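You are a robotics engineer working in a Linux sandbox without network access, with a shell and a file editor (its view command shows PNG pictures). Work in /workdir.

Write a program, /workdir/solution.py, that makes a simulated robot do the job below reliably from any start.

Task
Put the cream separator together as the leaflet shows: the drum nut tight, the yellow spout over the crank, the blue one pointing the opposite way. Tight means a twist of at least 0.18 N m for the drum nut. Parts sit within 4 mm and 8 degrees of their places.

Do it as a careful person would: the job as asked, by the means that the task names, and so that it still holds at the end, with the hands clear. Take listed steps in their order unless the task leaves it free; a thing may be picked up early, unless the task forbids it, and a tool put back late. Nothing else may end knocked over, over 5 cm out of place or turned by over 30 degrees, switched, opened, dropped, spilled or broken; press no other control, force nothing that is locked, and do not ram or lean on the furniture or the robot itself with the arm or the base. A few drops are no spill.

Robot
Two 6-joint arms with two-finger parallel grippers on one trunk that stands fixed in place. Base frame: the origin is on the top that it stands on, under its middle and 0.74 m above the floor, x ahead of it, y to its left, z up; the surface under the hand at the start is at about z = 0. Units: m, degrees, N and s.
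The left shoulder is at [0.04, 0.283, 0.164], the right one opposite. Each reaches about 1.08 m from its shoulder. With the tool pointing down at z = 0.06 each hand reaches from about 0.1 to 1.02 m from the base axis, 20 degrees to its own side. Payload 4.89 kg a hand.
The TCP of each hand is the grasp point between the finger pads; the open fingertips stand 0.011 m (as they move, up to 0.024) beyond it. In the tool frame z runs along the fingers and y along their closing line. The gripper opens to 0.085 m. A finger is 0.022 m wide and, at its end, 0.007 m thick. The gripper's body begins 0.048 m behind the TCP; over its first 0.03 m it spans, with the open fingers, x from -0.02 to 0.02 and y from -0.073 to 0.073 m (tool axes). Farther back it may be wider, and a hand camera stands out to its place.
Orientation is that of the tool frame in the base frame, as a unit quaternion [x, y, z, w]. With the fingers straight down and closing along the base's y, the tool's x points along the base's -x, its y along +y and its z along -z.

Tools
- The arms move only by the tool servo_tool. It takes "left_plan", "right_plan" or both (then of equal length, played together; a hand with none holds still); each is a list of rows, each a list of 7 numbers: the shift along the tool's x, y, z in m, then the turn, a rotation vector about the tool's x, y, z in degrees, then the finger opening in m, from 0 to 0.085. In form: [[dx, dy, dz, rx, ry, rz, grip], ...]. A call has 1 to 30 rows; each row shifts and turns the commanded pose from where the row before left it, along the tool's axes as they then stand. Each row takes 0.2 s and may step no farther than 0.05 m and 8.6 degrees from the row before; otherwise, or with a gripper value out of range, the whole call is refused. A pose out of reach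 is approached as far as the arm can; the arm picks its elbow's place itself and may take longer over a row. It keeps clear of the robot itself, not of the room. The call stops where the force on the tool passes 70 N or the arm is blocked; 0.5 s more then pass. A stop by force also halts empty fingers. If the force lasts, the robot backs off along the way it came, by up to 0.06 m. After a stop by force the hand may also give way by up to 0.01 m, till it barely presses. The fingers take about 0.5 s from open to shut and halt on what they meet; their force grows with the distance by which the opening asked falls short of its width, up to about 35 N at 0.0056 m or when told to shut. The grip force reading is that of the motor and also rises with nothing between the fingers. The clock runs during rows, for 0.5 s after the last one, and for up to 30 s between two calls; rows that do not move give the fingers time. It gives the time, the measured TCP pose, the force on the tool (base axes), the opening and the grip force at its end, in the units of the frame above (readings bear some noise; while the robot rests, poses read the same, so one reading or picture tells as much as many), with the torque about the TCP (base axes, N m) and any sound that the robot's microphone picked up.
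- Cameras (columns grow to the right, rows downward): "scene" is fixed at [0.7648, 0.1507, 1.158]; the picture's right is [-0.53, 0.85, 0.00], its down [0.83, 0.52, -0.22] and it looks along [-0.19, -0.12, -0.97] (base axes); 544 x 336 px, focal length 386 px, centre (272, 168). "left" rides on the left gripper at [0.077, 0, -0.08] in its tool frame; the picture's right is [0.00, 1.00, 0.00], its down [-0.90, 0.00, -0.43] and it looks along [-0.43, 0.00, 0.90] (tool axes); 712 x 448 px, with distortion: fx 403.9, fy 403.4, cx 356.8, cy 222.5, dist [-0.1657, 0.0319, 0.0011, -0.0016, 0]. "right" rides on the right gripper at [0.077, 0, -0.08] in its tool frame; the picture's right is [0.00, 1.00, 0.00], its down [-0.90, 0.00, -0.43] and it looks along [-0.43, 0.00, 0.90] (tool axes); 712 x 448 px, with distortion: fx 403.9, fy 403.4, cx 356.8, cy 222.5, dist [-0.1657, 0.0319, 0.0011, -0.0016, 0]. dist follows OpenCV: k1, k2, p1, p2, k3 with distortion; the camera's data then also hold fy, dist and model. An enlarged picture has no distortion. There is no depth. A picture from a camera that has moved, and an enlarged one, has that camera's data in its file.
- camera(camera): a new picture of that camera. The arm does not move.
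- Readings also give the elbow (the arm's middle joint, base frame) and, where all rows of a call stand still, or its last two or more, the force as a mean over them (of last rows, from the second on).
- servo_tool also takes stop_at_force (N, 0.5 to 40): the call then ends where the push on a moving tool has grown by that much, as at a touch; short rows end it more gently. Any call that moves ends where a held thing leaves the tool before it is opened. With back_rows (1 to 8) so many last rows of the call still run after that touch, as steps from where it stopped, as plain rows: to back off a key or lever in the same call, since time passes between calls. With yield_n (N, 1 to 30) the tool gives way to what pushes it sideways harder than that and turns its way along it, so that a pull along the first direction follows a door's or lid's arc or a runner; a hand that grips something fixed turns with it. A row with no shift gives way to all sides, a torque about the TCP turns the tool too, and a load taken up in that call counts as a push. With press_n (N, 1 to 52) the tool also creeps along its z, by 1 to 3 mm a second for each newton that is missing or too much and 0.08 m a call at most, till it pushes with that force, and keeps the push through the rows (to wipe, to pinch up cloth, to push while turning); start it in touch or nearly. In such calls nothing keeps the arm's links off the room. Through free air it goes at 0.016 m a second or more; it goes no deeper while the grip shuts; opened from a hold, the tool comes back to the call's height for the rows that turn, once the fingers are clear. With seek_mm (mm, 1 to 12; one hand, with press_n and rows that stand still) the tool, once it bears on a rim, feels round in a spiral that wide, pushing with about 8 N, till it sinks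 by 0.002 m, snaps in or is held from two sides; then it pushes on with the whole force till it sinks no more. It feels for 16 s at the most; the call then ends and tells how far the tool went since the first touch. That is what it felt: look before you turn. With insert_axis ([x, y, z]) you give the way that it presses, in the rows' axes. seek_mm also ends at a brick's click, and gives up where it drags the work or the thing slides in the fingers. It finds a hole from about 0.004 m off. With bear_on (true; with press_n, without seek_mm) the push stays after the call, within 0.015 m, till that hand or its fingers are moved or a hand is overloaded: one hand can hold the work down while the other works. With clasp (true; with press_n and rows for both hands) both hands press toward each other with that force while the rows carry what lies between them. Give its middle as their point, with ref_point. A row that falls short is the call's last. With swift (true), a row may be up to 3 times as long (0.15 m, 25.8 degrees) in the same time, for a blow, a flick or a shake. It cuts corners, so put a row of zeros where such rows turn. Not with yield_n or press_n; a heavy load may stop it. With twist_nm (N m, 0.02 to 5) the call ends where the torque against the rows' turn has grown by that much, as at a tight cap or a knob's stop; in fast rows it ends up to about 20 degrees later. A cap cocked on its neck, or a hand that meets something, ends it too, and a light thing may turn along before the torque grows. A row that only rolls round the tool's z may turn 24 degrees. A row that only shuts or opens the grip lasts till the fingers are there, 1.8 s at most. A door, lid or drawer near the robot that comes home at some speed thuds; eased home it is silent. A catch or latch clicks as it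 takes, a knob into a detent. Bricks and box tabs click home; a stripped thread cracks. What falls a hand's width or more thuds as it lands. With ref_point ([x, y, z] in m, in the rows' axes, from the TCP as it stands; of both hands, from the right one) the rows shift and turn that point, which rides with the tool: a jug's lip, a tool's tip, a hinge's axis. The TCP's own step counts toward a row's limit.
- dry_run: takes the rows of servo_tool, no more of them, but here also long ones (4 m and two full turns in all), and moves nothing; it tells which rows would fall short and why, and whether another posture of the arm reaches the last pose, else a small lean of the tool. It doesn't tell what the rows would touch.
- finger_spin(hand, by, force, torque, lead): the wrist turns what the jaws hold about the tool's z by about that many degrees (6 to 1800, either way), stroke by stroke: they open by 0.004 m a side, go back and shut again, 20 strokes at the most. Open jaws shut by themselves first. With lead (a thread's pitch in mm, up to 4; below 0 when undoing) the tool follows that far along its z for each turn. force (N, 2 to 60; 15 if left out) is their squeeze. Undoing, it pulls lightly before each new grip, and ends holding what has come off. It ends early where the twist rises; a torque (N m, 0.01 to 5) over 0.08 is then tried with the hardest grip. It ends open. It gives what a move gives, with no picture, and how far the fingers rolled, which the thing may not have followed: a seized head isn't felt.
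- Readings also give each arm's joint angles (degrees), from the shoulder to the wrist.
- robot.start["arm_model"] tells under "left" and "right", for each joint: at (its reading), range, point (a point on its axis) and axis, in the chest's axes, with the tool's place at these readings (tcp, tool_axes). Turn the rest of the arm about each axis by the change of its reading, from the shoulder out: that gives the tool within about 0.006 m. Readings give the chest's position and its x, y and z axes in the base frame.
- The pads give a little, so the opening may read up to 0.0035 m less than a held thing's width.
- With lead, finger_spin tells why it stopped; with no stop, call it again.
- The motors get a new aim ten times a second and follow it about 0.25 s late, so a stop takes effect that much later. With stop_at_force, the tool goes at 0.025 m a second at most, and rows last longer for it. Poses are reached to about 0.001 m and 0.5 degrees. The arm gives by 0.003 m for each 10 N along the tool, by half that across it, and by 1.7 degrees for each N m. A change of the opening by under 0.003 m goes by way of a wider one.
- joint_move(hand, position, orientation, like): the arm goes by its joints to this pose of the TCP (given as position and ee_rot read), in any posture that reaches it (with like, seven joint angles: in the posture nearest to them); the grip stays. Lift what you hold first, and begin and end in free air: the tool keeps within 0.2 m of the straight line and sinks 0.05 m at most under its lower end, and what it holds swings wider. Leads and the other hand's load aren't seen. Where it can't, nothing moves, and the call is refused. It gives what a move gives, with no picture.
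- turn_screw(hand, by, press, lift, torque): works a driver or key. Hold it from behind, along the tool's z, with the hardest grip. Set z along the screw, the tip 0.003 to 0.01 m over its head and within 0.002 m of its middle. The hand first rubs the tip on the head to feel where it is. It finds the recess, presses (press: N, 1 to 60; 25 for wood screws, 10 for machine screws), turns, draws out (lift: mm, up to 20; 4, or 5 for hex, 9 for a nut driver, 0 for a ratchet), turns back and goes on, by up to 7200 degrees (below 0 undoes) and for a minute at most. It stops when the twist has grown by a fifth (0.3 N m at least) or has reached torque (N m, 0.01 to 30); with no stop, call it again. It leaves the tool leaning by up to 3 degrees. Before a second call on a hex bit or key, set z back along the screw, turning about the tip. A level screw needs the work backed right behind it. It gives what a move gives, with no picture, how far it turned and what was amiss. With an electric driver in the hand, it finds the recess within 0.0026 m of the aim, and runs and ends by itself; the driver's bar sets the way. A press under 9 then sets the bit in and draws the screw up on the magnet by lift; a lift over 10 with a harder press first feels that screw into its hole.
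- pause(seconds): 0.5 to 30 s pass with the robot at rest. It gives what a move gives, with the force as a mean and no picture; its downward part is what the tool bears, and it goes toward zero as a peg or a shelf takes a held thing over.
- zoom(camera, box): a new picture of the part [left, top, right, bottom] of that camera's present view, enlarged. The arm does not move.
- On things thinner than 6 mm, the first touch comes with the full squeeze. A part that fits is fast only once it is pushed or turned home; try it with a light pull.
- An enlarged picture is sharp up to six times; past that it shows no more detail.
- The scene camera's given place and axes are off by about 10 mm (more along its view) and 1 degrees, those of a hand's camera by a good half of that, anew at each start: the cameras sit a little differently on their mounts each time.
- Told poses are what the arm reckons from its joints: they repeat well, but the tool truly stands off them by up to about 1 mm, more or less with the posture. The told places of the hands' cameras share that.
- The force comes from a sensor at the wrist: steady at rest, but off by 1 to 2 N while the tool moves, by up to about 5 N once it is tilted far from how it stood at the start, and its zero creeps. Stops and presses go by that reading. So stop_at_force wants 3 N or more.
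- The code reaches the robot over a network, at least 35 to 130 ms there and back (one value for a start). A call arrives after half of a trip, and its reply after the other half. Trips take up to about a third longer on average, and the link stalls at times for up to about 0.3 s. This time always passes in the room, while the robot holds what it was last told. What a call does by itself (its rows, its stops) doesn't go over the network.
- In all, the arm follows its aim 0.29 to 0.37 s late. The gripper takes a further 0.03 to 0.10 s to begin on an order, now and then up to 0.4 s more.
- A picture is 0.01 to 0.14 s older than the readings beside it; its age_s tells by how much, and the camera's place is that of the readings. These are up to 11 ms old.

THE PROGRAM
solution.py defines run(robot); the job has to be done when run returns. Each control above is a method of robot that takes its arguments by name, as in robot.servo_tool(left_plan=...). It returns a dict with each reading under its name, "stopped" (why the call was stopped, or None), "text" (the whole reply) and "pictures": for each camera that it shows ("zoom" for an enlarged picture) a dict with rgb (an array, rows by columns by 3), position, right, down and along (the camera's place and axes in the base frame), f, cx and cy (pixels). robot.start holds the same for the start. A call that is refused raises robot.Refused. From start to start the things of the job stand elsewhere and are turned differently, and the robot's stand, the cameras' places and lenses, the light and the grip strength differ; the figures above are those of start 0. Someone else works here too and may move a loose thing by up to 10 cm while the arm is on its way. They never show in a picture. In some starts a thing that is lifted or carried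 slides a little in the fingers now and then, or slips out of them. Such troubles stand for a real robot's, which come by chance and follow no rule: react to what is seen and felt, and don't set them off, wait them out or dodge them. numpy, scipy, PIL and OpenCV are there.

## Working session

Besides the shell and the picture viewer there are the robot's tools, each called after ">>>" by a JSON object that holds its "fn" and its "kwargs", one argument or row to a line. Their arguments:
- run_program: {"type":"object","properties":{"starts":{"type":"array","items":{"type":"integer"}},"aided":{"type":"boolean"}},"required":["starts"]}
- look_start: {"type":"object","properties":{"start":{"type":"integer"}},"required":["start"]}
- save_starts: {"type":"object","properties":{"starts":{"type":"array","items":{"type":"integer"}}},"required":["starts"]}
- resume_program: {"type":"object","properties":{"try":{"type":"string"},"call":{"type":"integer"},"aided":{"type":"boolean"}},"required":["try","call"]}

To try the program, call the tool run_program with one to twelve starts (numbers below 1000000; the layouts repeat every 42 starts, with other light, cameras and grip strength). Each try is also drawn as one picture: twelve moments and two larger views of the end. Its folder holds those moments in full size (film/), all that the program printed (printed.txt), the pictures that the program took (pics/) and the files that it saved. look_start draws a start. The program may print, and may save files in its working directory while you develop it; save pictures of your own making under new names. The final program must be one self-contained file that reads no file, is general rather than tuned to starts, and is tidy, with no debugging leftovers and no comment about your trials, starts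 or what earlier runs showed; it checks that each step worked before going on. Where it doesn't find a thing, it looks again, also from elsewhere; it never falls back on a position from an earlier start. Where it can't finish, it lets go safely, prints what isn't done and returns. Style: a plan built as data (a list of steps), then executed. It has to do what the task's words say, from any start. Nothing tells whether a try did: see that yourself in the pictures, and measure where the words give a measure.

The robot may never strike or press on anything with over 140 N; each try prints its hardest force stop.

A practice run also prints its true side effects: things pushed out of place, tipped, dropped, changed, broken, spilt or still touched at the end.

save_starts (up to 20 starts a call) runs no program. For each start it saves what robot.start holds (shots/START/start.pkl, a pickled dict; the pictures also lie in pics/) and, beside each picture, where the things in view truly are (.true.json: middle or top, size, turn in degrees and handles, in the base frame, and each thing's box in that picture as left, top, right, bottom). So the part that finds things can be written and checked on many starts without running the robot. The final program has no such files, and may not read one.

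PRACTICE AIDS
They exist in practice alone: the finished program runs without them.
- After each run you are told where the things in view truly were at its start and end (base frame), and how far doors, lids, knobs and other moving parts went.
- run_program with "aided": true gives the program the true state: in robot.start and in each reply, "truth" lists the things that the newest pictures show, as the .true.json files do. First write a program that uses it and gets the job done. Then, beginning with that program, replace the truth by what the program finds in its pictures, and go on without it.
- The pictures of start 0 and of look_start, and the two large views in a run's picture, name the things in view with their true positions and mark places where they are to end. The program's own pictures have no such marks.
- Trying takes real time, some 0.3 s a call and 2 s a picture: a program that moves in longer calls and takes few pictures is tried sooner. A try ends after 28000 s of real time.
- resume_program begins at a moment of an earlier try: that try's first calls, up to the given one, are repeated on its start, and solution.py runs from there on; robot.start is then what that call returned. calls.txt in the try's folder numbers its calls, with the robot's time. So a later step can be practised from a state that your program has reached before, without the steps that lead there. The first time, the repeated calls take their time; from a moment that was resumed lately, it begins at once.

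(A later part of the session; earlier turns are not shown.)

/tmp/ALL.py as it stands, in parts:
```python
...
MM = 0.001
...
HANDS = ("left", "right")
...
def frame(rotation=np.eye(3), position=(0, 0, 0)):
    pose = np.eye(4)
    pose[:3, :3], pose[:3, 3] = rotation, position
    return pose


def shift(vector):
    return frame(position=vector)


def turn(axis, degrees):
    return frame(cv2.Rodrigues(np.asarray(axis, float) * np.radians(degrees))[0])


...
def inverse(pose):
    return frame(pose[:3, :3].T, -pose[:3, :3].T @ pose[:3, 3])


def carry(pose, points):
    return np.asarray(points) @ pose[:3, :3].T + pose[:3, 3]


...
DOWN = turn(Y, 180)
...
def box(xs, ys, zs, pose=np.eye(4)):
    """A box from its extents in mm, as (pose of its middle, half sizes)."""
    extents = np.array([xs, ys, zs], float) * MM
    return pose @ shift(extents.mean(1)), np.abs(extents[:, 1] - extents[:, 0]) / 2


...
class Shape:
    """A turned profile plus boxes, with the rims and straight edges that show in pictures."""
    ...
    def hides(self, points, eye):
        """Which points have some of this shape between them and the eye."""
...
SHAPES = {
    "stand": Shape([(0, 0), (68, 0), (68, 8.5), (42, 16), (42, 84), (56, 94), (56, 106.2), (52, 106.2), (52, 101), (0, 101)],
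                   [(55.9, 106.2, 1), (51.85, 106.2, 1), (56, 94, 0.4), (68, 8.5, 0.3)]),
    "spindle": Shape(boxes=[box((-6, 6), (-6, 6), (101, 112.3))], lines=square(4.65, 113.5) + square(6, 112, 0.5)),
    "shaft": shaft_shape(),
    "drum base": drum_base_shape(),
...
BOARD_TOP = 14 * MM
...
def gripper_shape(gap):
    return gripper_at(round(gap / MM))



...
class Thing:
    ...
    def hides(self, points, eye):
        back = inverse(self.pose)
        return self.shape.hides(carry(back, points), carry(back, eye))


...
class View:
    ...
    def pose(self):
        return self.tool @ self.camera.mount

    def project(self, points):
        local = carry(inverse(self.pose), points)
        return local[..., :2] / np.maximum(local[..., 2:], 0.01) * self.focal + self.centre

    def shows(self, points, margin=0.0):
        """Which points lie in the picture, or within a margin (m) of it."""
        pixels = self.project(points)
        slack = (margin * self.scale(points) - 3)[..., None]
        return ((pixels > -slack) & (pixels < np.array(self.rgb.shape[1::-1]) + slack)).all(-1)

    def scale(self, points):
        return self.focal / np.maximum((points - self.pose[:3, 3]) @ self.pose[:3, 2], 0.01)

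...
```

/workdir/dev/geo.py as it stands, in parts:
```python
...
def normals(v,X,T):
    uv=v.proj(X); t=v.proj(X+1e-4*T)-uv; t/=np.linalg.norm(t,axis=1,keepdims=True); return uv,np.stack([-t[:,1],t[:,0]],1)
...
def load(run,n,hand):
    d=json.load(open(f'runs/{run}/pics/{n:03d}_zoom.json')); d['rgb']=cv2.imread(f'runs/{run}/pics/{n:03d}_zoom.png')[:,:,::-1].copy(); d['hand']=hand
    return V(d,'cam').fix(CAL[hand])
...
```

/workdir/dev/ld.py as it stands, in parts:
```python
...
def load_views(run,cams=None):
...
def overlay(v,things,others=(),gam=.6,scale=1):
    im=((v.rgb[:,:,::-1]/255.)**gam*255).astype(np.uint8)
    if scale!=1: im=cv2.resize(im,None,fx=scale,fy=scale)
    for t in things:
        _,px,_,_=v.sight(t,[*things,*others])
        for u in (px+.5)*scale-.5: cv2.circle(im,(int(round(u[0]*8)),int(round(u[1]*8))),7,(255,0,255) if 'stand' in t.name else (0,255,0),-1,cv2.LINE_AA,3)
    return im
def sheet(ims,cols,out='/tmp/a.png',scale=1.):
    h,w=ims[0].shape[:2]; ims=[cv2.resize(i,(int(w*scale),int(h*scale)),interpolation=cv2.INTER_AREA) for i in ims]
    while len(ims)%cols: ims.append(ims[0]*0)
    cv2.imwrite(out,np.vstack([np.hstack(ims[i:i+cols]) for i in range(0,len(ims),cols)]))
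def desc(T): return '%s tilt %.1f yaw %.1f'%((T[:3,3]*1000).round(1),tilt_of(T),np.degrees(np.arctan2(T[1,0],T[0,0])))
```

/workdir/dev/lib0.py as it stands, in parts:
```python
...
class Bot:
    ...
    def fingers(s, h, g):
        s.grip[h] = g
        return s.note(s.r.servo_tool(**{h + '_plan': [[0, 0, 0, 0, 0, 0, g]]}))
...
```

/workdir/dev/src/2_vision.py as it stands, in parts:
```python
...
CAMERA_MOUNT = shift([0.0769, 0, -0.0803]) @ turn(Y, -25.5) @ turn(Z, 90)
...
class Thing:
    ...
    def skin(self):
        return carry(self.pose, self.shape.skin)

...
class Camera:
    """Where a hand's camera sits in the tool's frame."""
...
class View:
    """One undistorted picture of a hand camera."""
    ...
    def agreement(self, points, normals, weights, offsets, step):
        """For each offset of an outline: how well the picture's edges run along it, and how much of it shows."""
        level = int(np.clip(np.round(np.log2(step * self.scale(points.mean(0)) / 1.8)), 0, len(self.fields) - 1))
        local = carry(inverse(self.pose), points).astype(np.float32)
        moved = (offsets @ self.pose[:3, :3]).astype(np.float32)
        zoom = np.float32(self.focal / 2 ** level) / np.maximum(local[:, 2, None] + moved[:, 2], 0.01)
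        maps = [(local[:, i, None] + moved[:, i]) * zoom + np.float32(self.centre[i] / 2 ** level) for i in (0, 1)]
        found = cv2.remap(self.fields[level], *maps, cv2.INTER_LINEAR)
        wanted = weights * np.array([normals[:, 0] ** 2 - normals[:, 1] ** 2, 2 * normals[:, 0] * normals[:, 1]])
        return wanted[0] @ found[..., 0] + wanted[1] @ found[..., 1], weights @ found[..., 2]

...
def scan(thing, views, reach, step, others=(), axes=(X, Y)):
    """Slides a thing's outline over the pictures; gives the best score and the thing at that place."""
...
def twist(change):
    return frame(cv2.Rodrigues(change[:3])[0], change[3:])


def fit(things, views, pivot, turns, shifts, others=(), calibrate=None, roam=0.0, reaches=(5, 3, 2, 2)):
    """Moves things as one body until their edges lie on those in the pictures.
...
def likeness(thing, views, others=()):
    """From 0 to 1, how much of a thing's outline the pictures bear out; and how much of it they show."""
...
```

View /tmp/a.png

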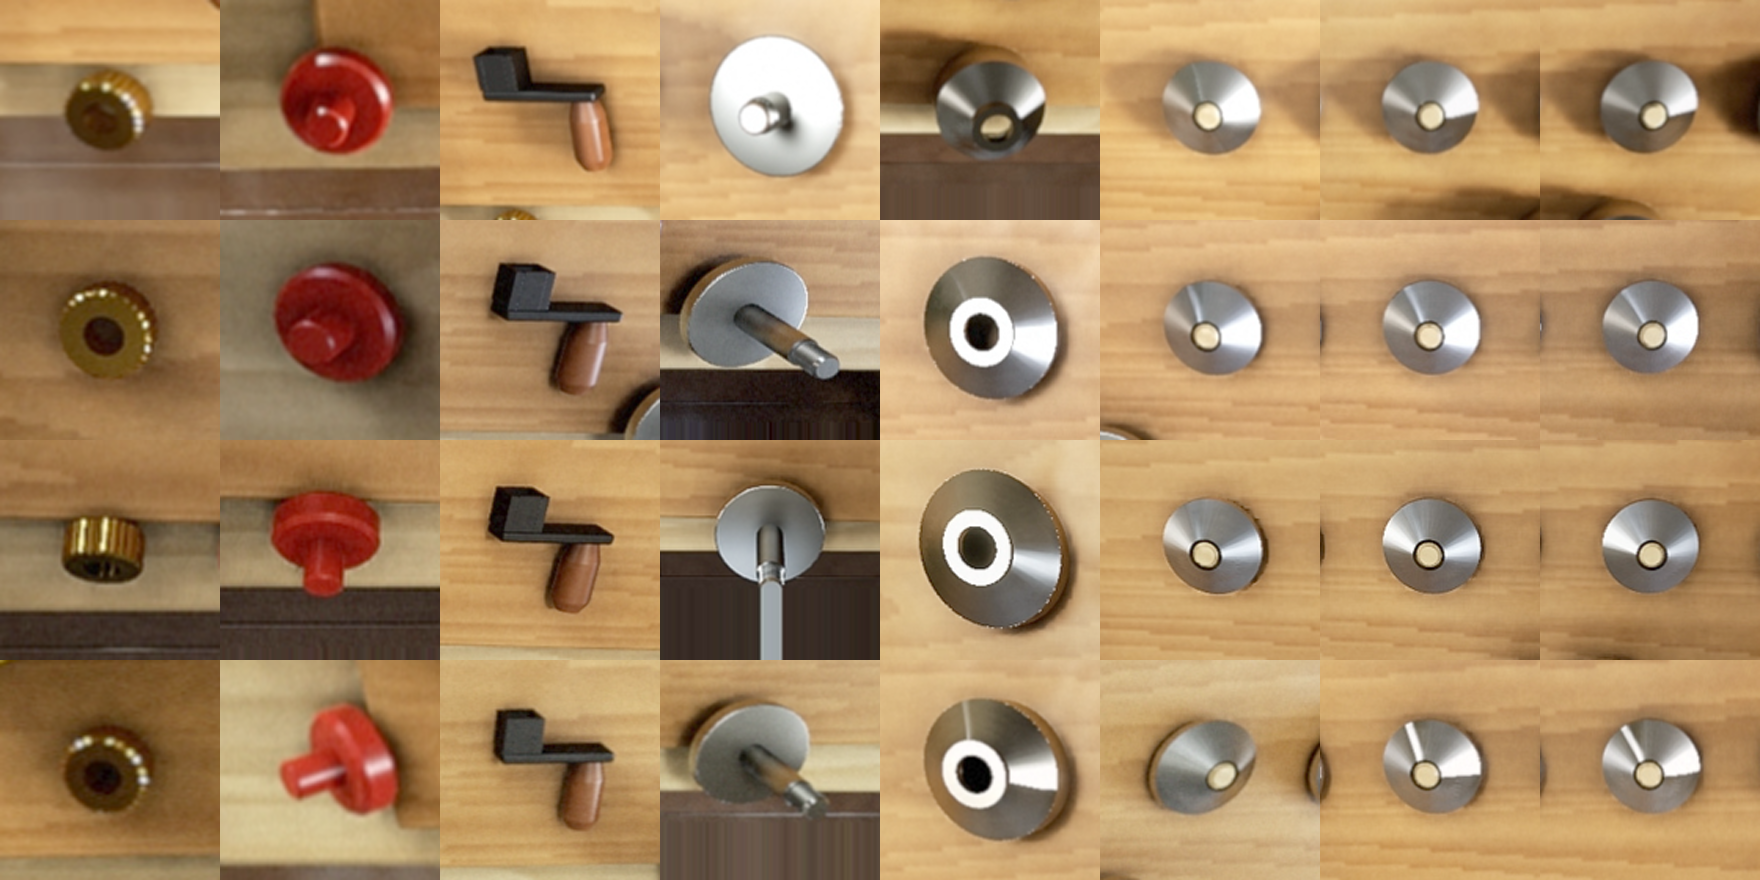

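```bash
cd /workdir && python3 - <<'E'
p='/workdir/dev/src/2_vision.py'; s=open(p).read()
s=s.replace('''        wanted = weights * np.array([normals[:, 0] ** 2 - normals[:, 1] ** 2, 2 * normals[:, 0] * normals[:, 1]])
''','''        wanted = np.array([normals[:, 0] ** 2 - normals[:, 1] ** 2, 2 * normals[:, 0] * normals[:, 1]])
        wanted = weights * (wanted - 0.8 * (wanted @ weights)[:, None])
''')
open(p,'w').write(s)
E
cat > dev/t5.py <<'E'
exec(open('/workdir/dev/ld.py').read())
S=pickle.load(open('runs/005_start0/shots.pkl','rb'))
CAL={'left':np.array([7.94,-2.42,-12.27,-2.93,-1.26,1.82])/1000,'right':np.array([2.04,-3.91,-8.06,2.83,2.1,3.66])/1000}
cams={h:Camera(CAMERA_MOUNT@twist(CAL[h])) for h in HANDS}
def view(i):
    d=S[i]; v=View(d,cams[d['hand']],d['poses'][d['hand']][0],d['gap'][d['hand']]); return v
def held(kind,name,ids,holder,base,spin=range(0,1)):
    vs=[view(i) for i in ids]
    # express every view in the holder's tool frame
    for v,i in zip(vs,ids):
        p,R=S[i]['poses'][holder]; H=frame(R,p)
        if S[i]['hand']==holder: H=v.tool
        v.tool=inverse(H)@v.tool; v.fingers.pose=v.tool
    grip=Thing('g',gripper_shape(S[ids[0]]['gap'][holder]),np.eye(4))
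    c=[t for t in S[ids[0]]['truth'] if t['name']==name][0]; p,R=S[ids[0]]['poses'][holder]
    c0=carry(inverse(frame(R,p)),c['centre']); sh=SHAPES[kind]; best=[]
    bb=(sh.skin.min(0)+sh.skin.max(0))/2
    for yaw in spin:
      for a in (-8,-4,0,4,8):
        for b in (-8,-4,0,4,8):
            Rr=turn(X,a)@turn(Y,b)@turn(Z,yaw)@base; Rr[:3,3]=c0-carry(Rr,bb)
            best.append(scan(Thing(kind,sh,Rr),vs,.004,.001,[grip],axes=(X,Y,Z)))
    s,t=max(best,key=lambda r:r[0]); fit([t],vs,shift(t.middle),(5,5,5),(3,3,3),[grip],reaches=(8,6,4,3,3))
    print(kind,round(s,2),desc(DOWN@t.pose),np.array([likeness(t,[v],[grip])[0] for v in vs]))
    return [overlay(v,[t],[grip]) for v in vs]
if __name__=='__main__':
    ims=[]
    for k in sys.argv[1:]:
        if k=='crank': ims+=held('crank','separator crank',range(52,56),'right',DOWN@turn(X,90),range(0,360,90))
        if k=='spout': ims+=held('spout','skim milk spout',range(40,44),'right',DOWN,range(0,360,90))
        if k=='bowl': ims+=held('bowl','separator milk bowl',range(32,36),'left',DOWN)
        if k=='chamber': ims+=held('chamber','float chamber',range(36,40),'right',DOWN)
        if k=='base': ims+=held('drum base','drum base',range(20,24),'left',DOWN,range(0,90,10))
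        if k=='disc': ims+=held('disc','cone disc',range(28,32),'left',DOWN)
        if k=='nut': ims+=held('nut','drum nut',range(48,52),'right',DOWN)
        if k=='float': ims+=held('float','milk float',range(44,48),'right',DOWN)
    sheet(ims,4,scale=.69)
E
python3 dev/t5.py crank spout bowl chamber
```

```text
crank 0.55 [-47.  -38.3 -15. ] tilt 89.0 yaw 89.8 [0.49 0.52 0.29 0.47]
spout 0.47 [ -0.3 -53.3 -36.6] tilt 0.4 yaw 179.9 [0.42 0.55 0.43 0.4 ]
bowl 0.56 [ -0.  -63.8 -62.8] tilt 4.2 yaw 12.1 [0.35 0.49 0.37 0.38]
chamber 0.48 [  0.4  53.4 -51.5] tilt 0.3 yaw -9.4 [0.32 0.48 0.43 0.46]
```

View /tmp/a.png

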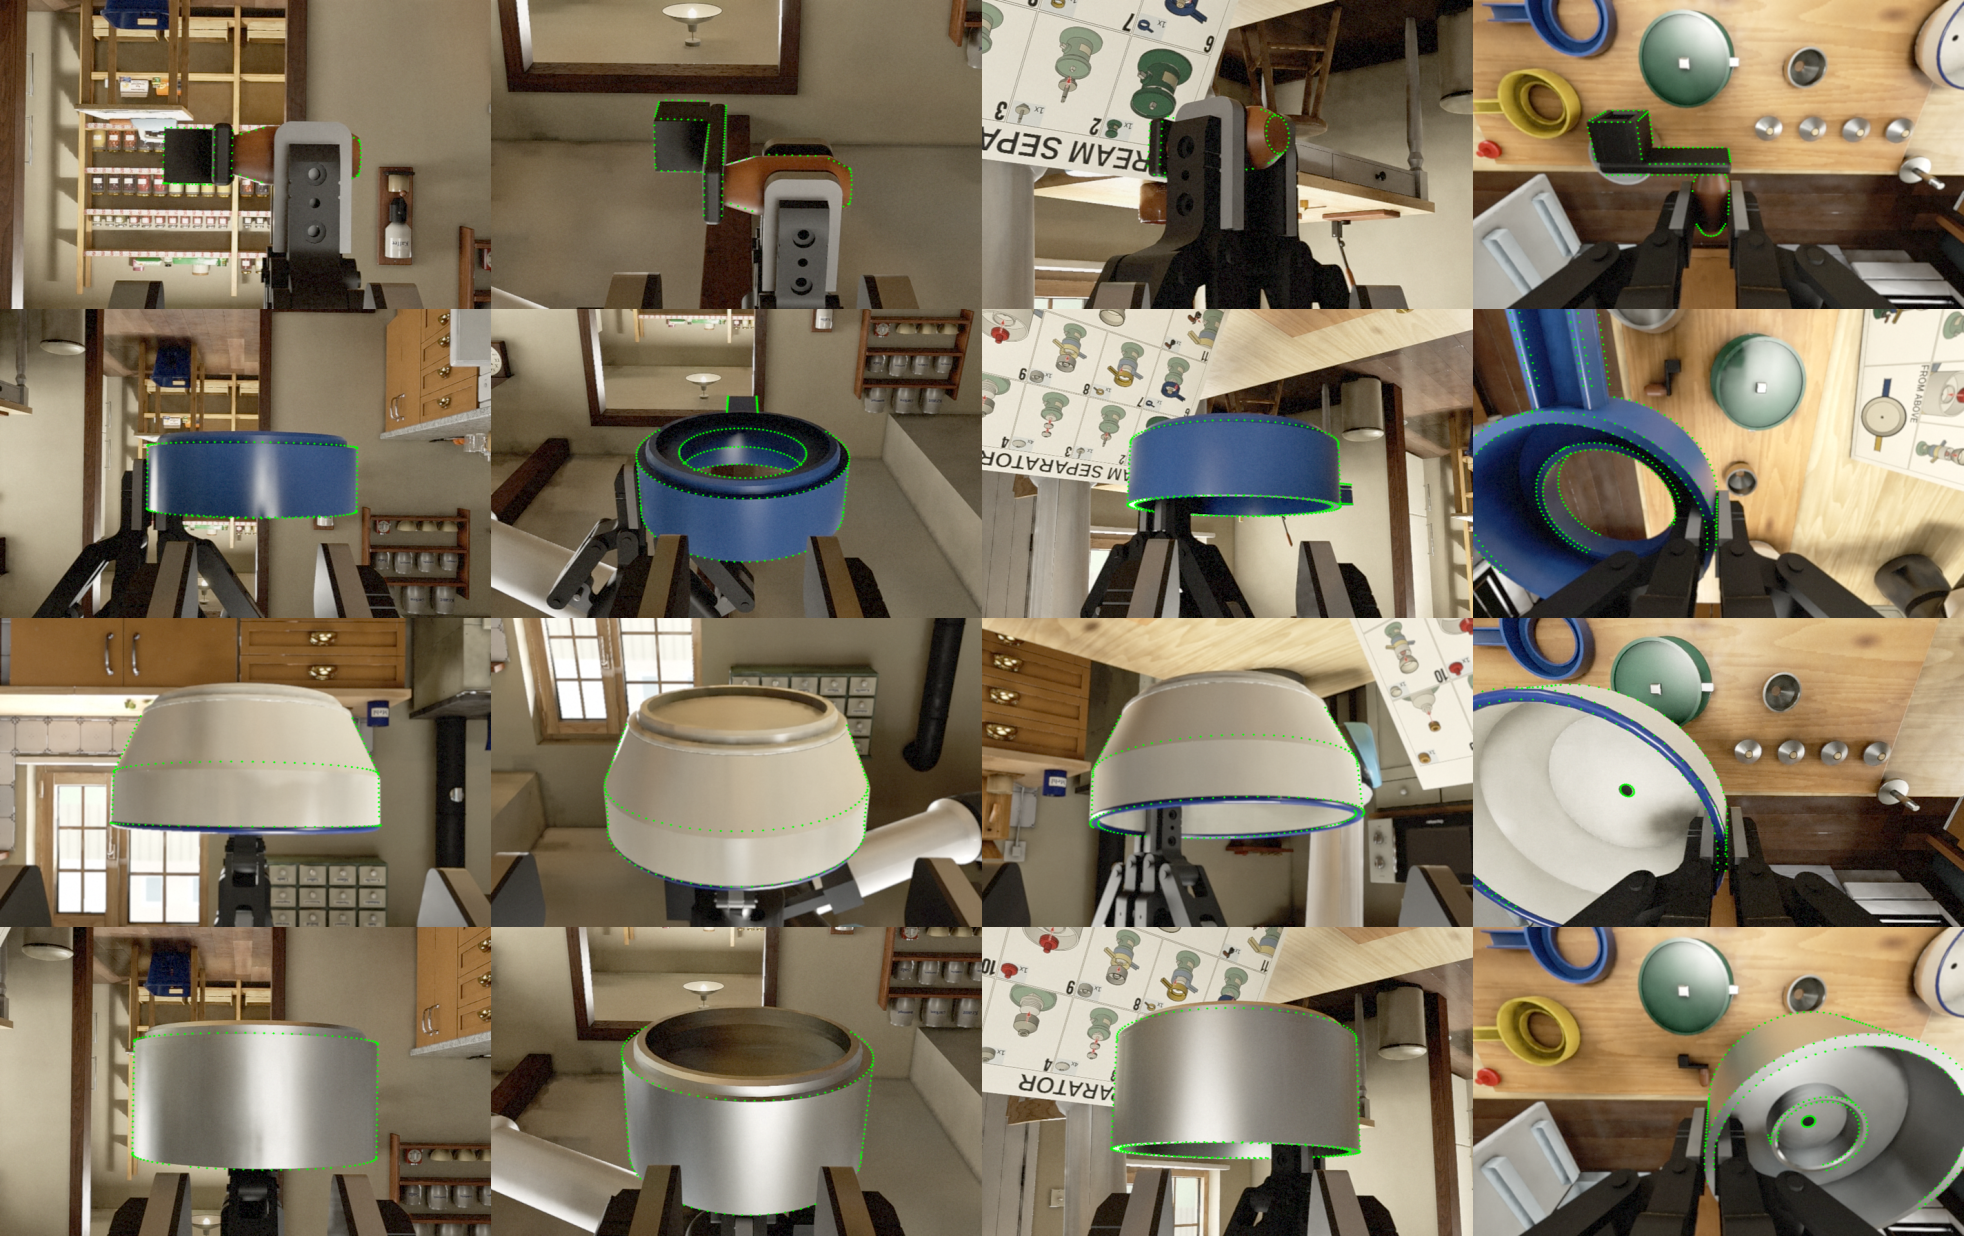

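```bash
cd /workdir && cat > dev/t6.py <<'E'
exec(open('/workdir/dev/ld.py').read())
C=pickle.load(open('/tmp/cal.pkl','rb')); ims=[]
for st in (3,4,9,13):
    V,cams,T,L=load_views(f'007_start{st}'); V=V[:14]
    for h in HANDS: cams[h].mount=C[st][0][h]
    stand=Thing('stand',SHAPES['stand'],C[st][1])
    for k in ('skim milk spout','cream spout'):
        t=T[k]; s=Thing(k,SHAPES['spout'],shift([*t['centre'][:2],BOARD_TOP])@turn(Z,t['yaw'])@shift([-.035,0,0]))
        vs=[v for v in V if v.shows(s.middle,.03)]
        fit([s],vs,s.pose,(.1,.1,2),(2,2,.3),[stand]); print(st,k,t['size'],t['yaw'],desc(s.pose))
        c=carry(s.pose,[.09,0,.025])
        for v in V:
            if v.shows(c,-.03) and len(ims)<15 and not stand.hides(c[None],v.pose[:3,3])[0]:
                r=int(.055*v.scale(c)); im=overlay(v,[s],[stand],scale=3)
                ims.append(cv2.resize(cv2.getRectSubPix(im,(6*r,4*r),tuple(map(float,v.project(c)*3))),(600,400),interpolation=cv2.INTER_AREA))
sheet(ims[:9],3)
E
python3 dev/t6.py
```

```text
3 skim milk spout [0.182, 0.112, 0.038] -91.0 [ 475.3 -119.    14.1] tilt 0.1 yaw -90.2
3 cream spout [0.182, 0.112, 0.038] 89.0 [ 573.9 -284.9   14.4] tilt 0.1 yaw 89.3
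4 skim milk spout [0.182, 0.112, 0.038] -90.0 [ 463.7 -170.2   14.3] tilt 0.1 yaw -90.3
4 cream spout [0.182, 0.112, 0.038] 90.0 [ 562.3 -336.1   14.2] tilt 0.1 yaw 89.3
9 skim milk spout [0.182, 0.112, 0.038] -91.0 [ 466.3 -179.4   13.5] tilt 0.0 yaw -91.2
9 cream spout [0.182, 0.112, 0.038] 89.0 [ 561.5 -347.4   14.5] tilt 0.1 yaw 88.2
13 skim milk spout [0.182, 0.112, 0.038] -89.0 [ 476.7 -253.1   14. ] tilt 0.1 yaw -88.6
13 cream spout [0.182, 0.112, 0.038] -179.0 [ 607.8 -445.1   13.8] tilt 0.0 yaw -178.4
```

View /tmp/a.png

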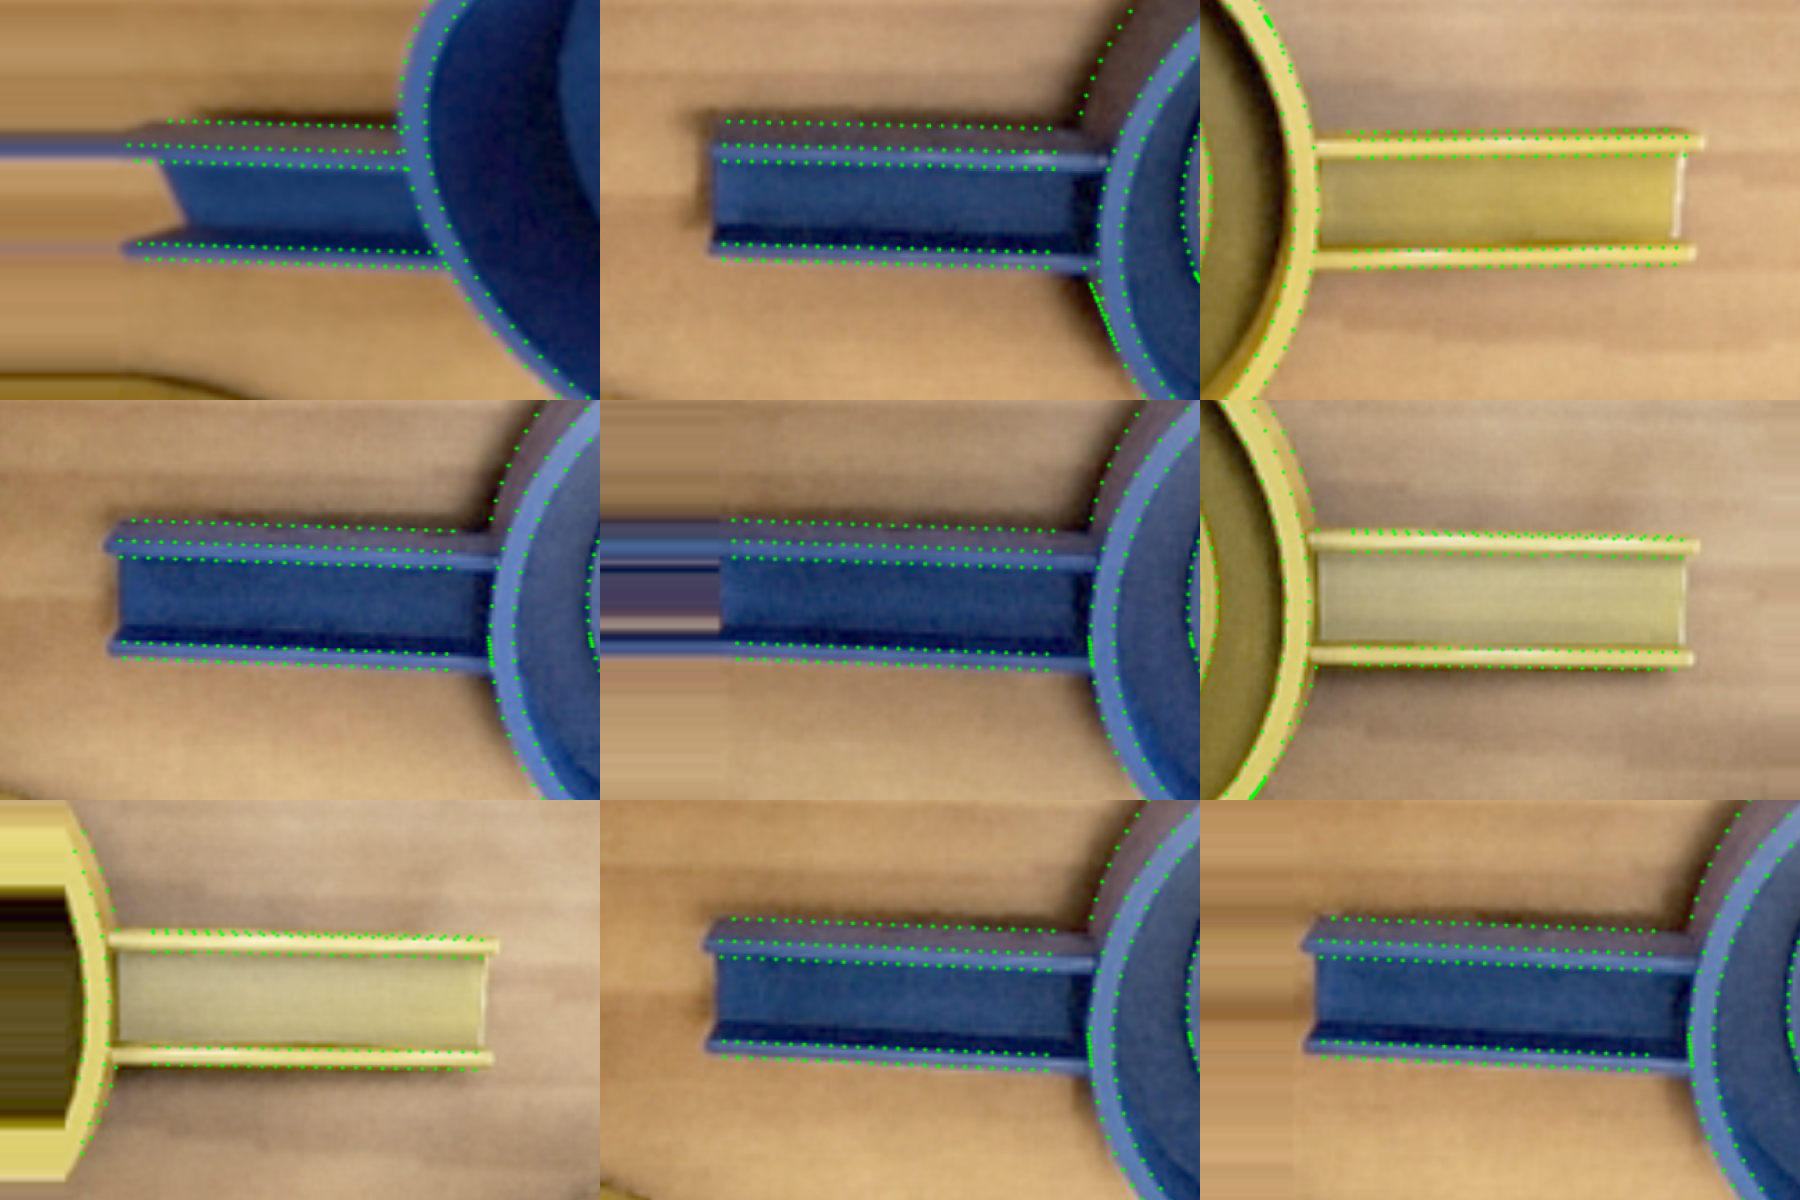

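```bash
cd /workdir && cat > dev/t7.py <<'E'
import sys; sys.argv=sys.argv[:1]
exec(open('/workdir/dev/t5.py').read().split("if __name__")[0])
vs=[view(i) for i in range(40,44)]
for v,i in zip(vs,range(40,44)):
    H=frame(S[i]['poses']['right'][1],S[i]['poses']['right'][0]) if S[i]['hand']!='right' else v.tool
    v.tool=inverse(H)@v.tool; v.fingers.pose=v.tool
grip=Thing('g',gripper_shape(.005),np.eye(4))
ring=Shape(SHAPES['spout'].profile/MM,[(56, 38, 1), (52, 38, 1), (37.3, 18, 0.7), (34, 18, 0.7), (56, 5, 0.5), (34, 6, 0.3)])
t=Thing('r',ring,DOWN@shift([-.0003,-.0533,-.0366])@turn(Z,180)); fit([t],vs,t.pose,(3,3,.1),(2,2,2),[grip])
R=[]
for yaw in (-2,-1.5,-1,-.5,0,.5,1,1.5,2):
 for zt in np.arange(28,36,.5):
  for sl in (0,2,4,5,6,7,8,10):
    k=np.tan(np.radians(sl)); lines=[((58,s*y,zt-3*k),(124,s*y,zt-69*k),1) for s in(-1,1) for y in (11,8)]
    sh=Shape(boxes=[box((54,55),(-1,1),(0,1))],lines=lines)
    R.append((round(float(likeness(Thing('c',sh,t.pose@turn(Z,yaw)),vs[3:],[t,grip])[0]),2),yaw,float(zt),sl))
R.sort(reverse=True); print(R[:8])
def zoomed(v,c,r,th):
    im=overlay(v,th,[grip],scale=3,gam=.45); return cv2.resize(cv2.getRectSubPix(im,(6*r,4*r),tuple(map(float,v.project(c)*3))),(600,400),interpolation=cv2.INTER_AREA)
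s=Thing('s',SHAPES['spout'],t.pose@turn(Z,R[0][1]))
ims=[zoomed(vs[3],carry(t.pose,[.075,0,.025]),130,[s]),zoomed(vs[2],carry(t.pose,[.11,0,.02]),50,[s]),zoomed(vs[1],carry(t.pose,[.11,0,.02]),60,[s])]
for k,n,ids,h,sp in (('drum base','drum base',range(20,24),'left',range(0,90,10)),('disc','cone disc',range(28,32),'left',[0]),('nut','drum nut',range(48,52),'right',[0]),('float','milk float',range(44,48),'right',[0])):
    o=held(k,n,ids,h,DOWN,sp); ims+=[o[0],o[1],o[3]]
sheet(ims,3,scale=.9)
E
python3 dev/t7.py
```

```text
[(0.48, 0.5, 32.5, 6), (0.48, 0, 33.5, 6), (0.48, 0, 33.0, 5), (0.46, 0, 33.5, 7), (0.46, -0.5, 34.0, 5), (0.45, 0.5, 33.0, 8), (0.44, 1, 32.0, 7), (0.44, 0.5, 33.0, 7)]
drum base 0.43 [ -0.5  -0.2 -60.1] tilt 0.2 yaw -63.3 [0.32 0.4  0.31 0.43]
disc 0.45 [  55.6  -60.8 -321.4] tilt 2.0 yaw -1.7 [0.   0.   0.   0.49]
nut 0.33 [  2.1   0.1 -24.6] tilt 2.0 yaw 3.1 [0.16 0.35 0.06 0.4 ]
float 0.44 [ -0.7  -0.1 -36.3] tilt 0.5 yaw -23.5 [0.17 0.71 0.49 0.38]
```

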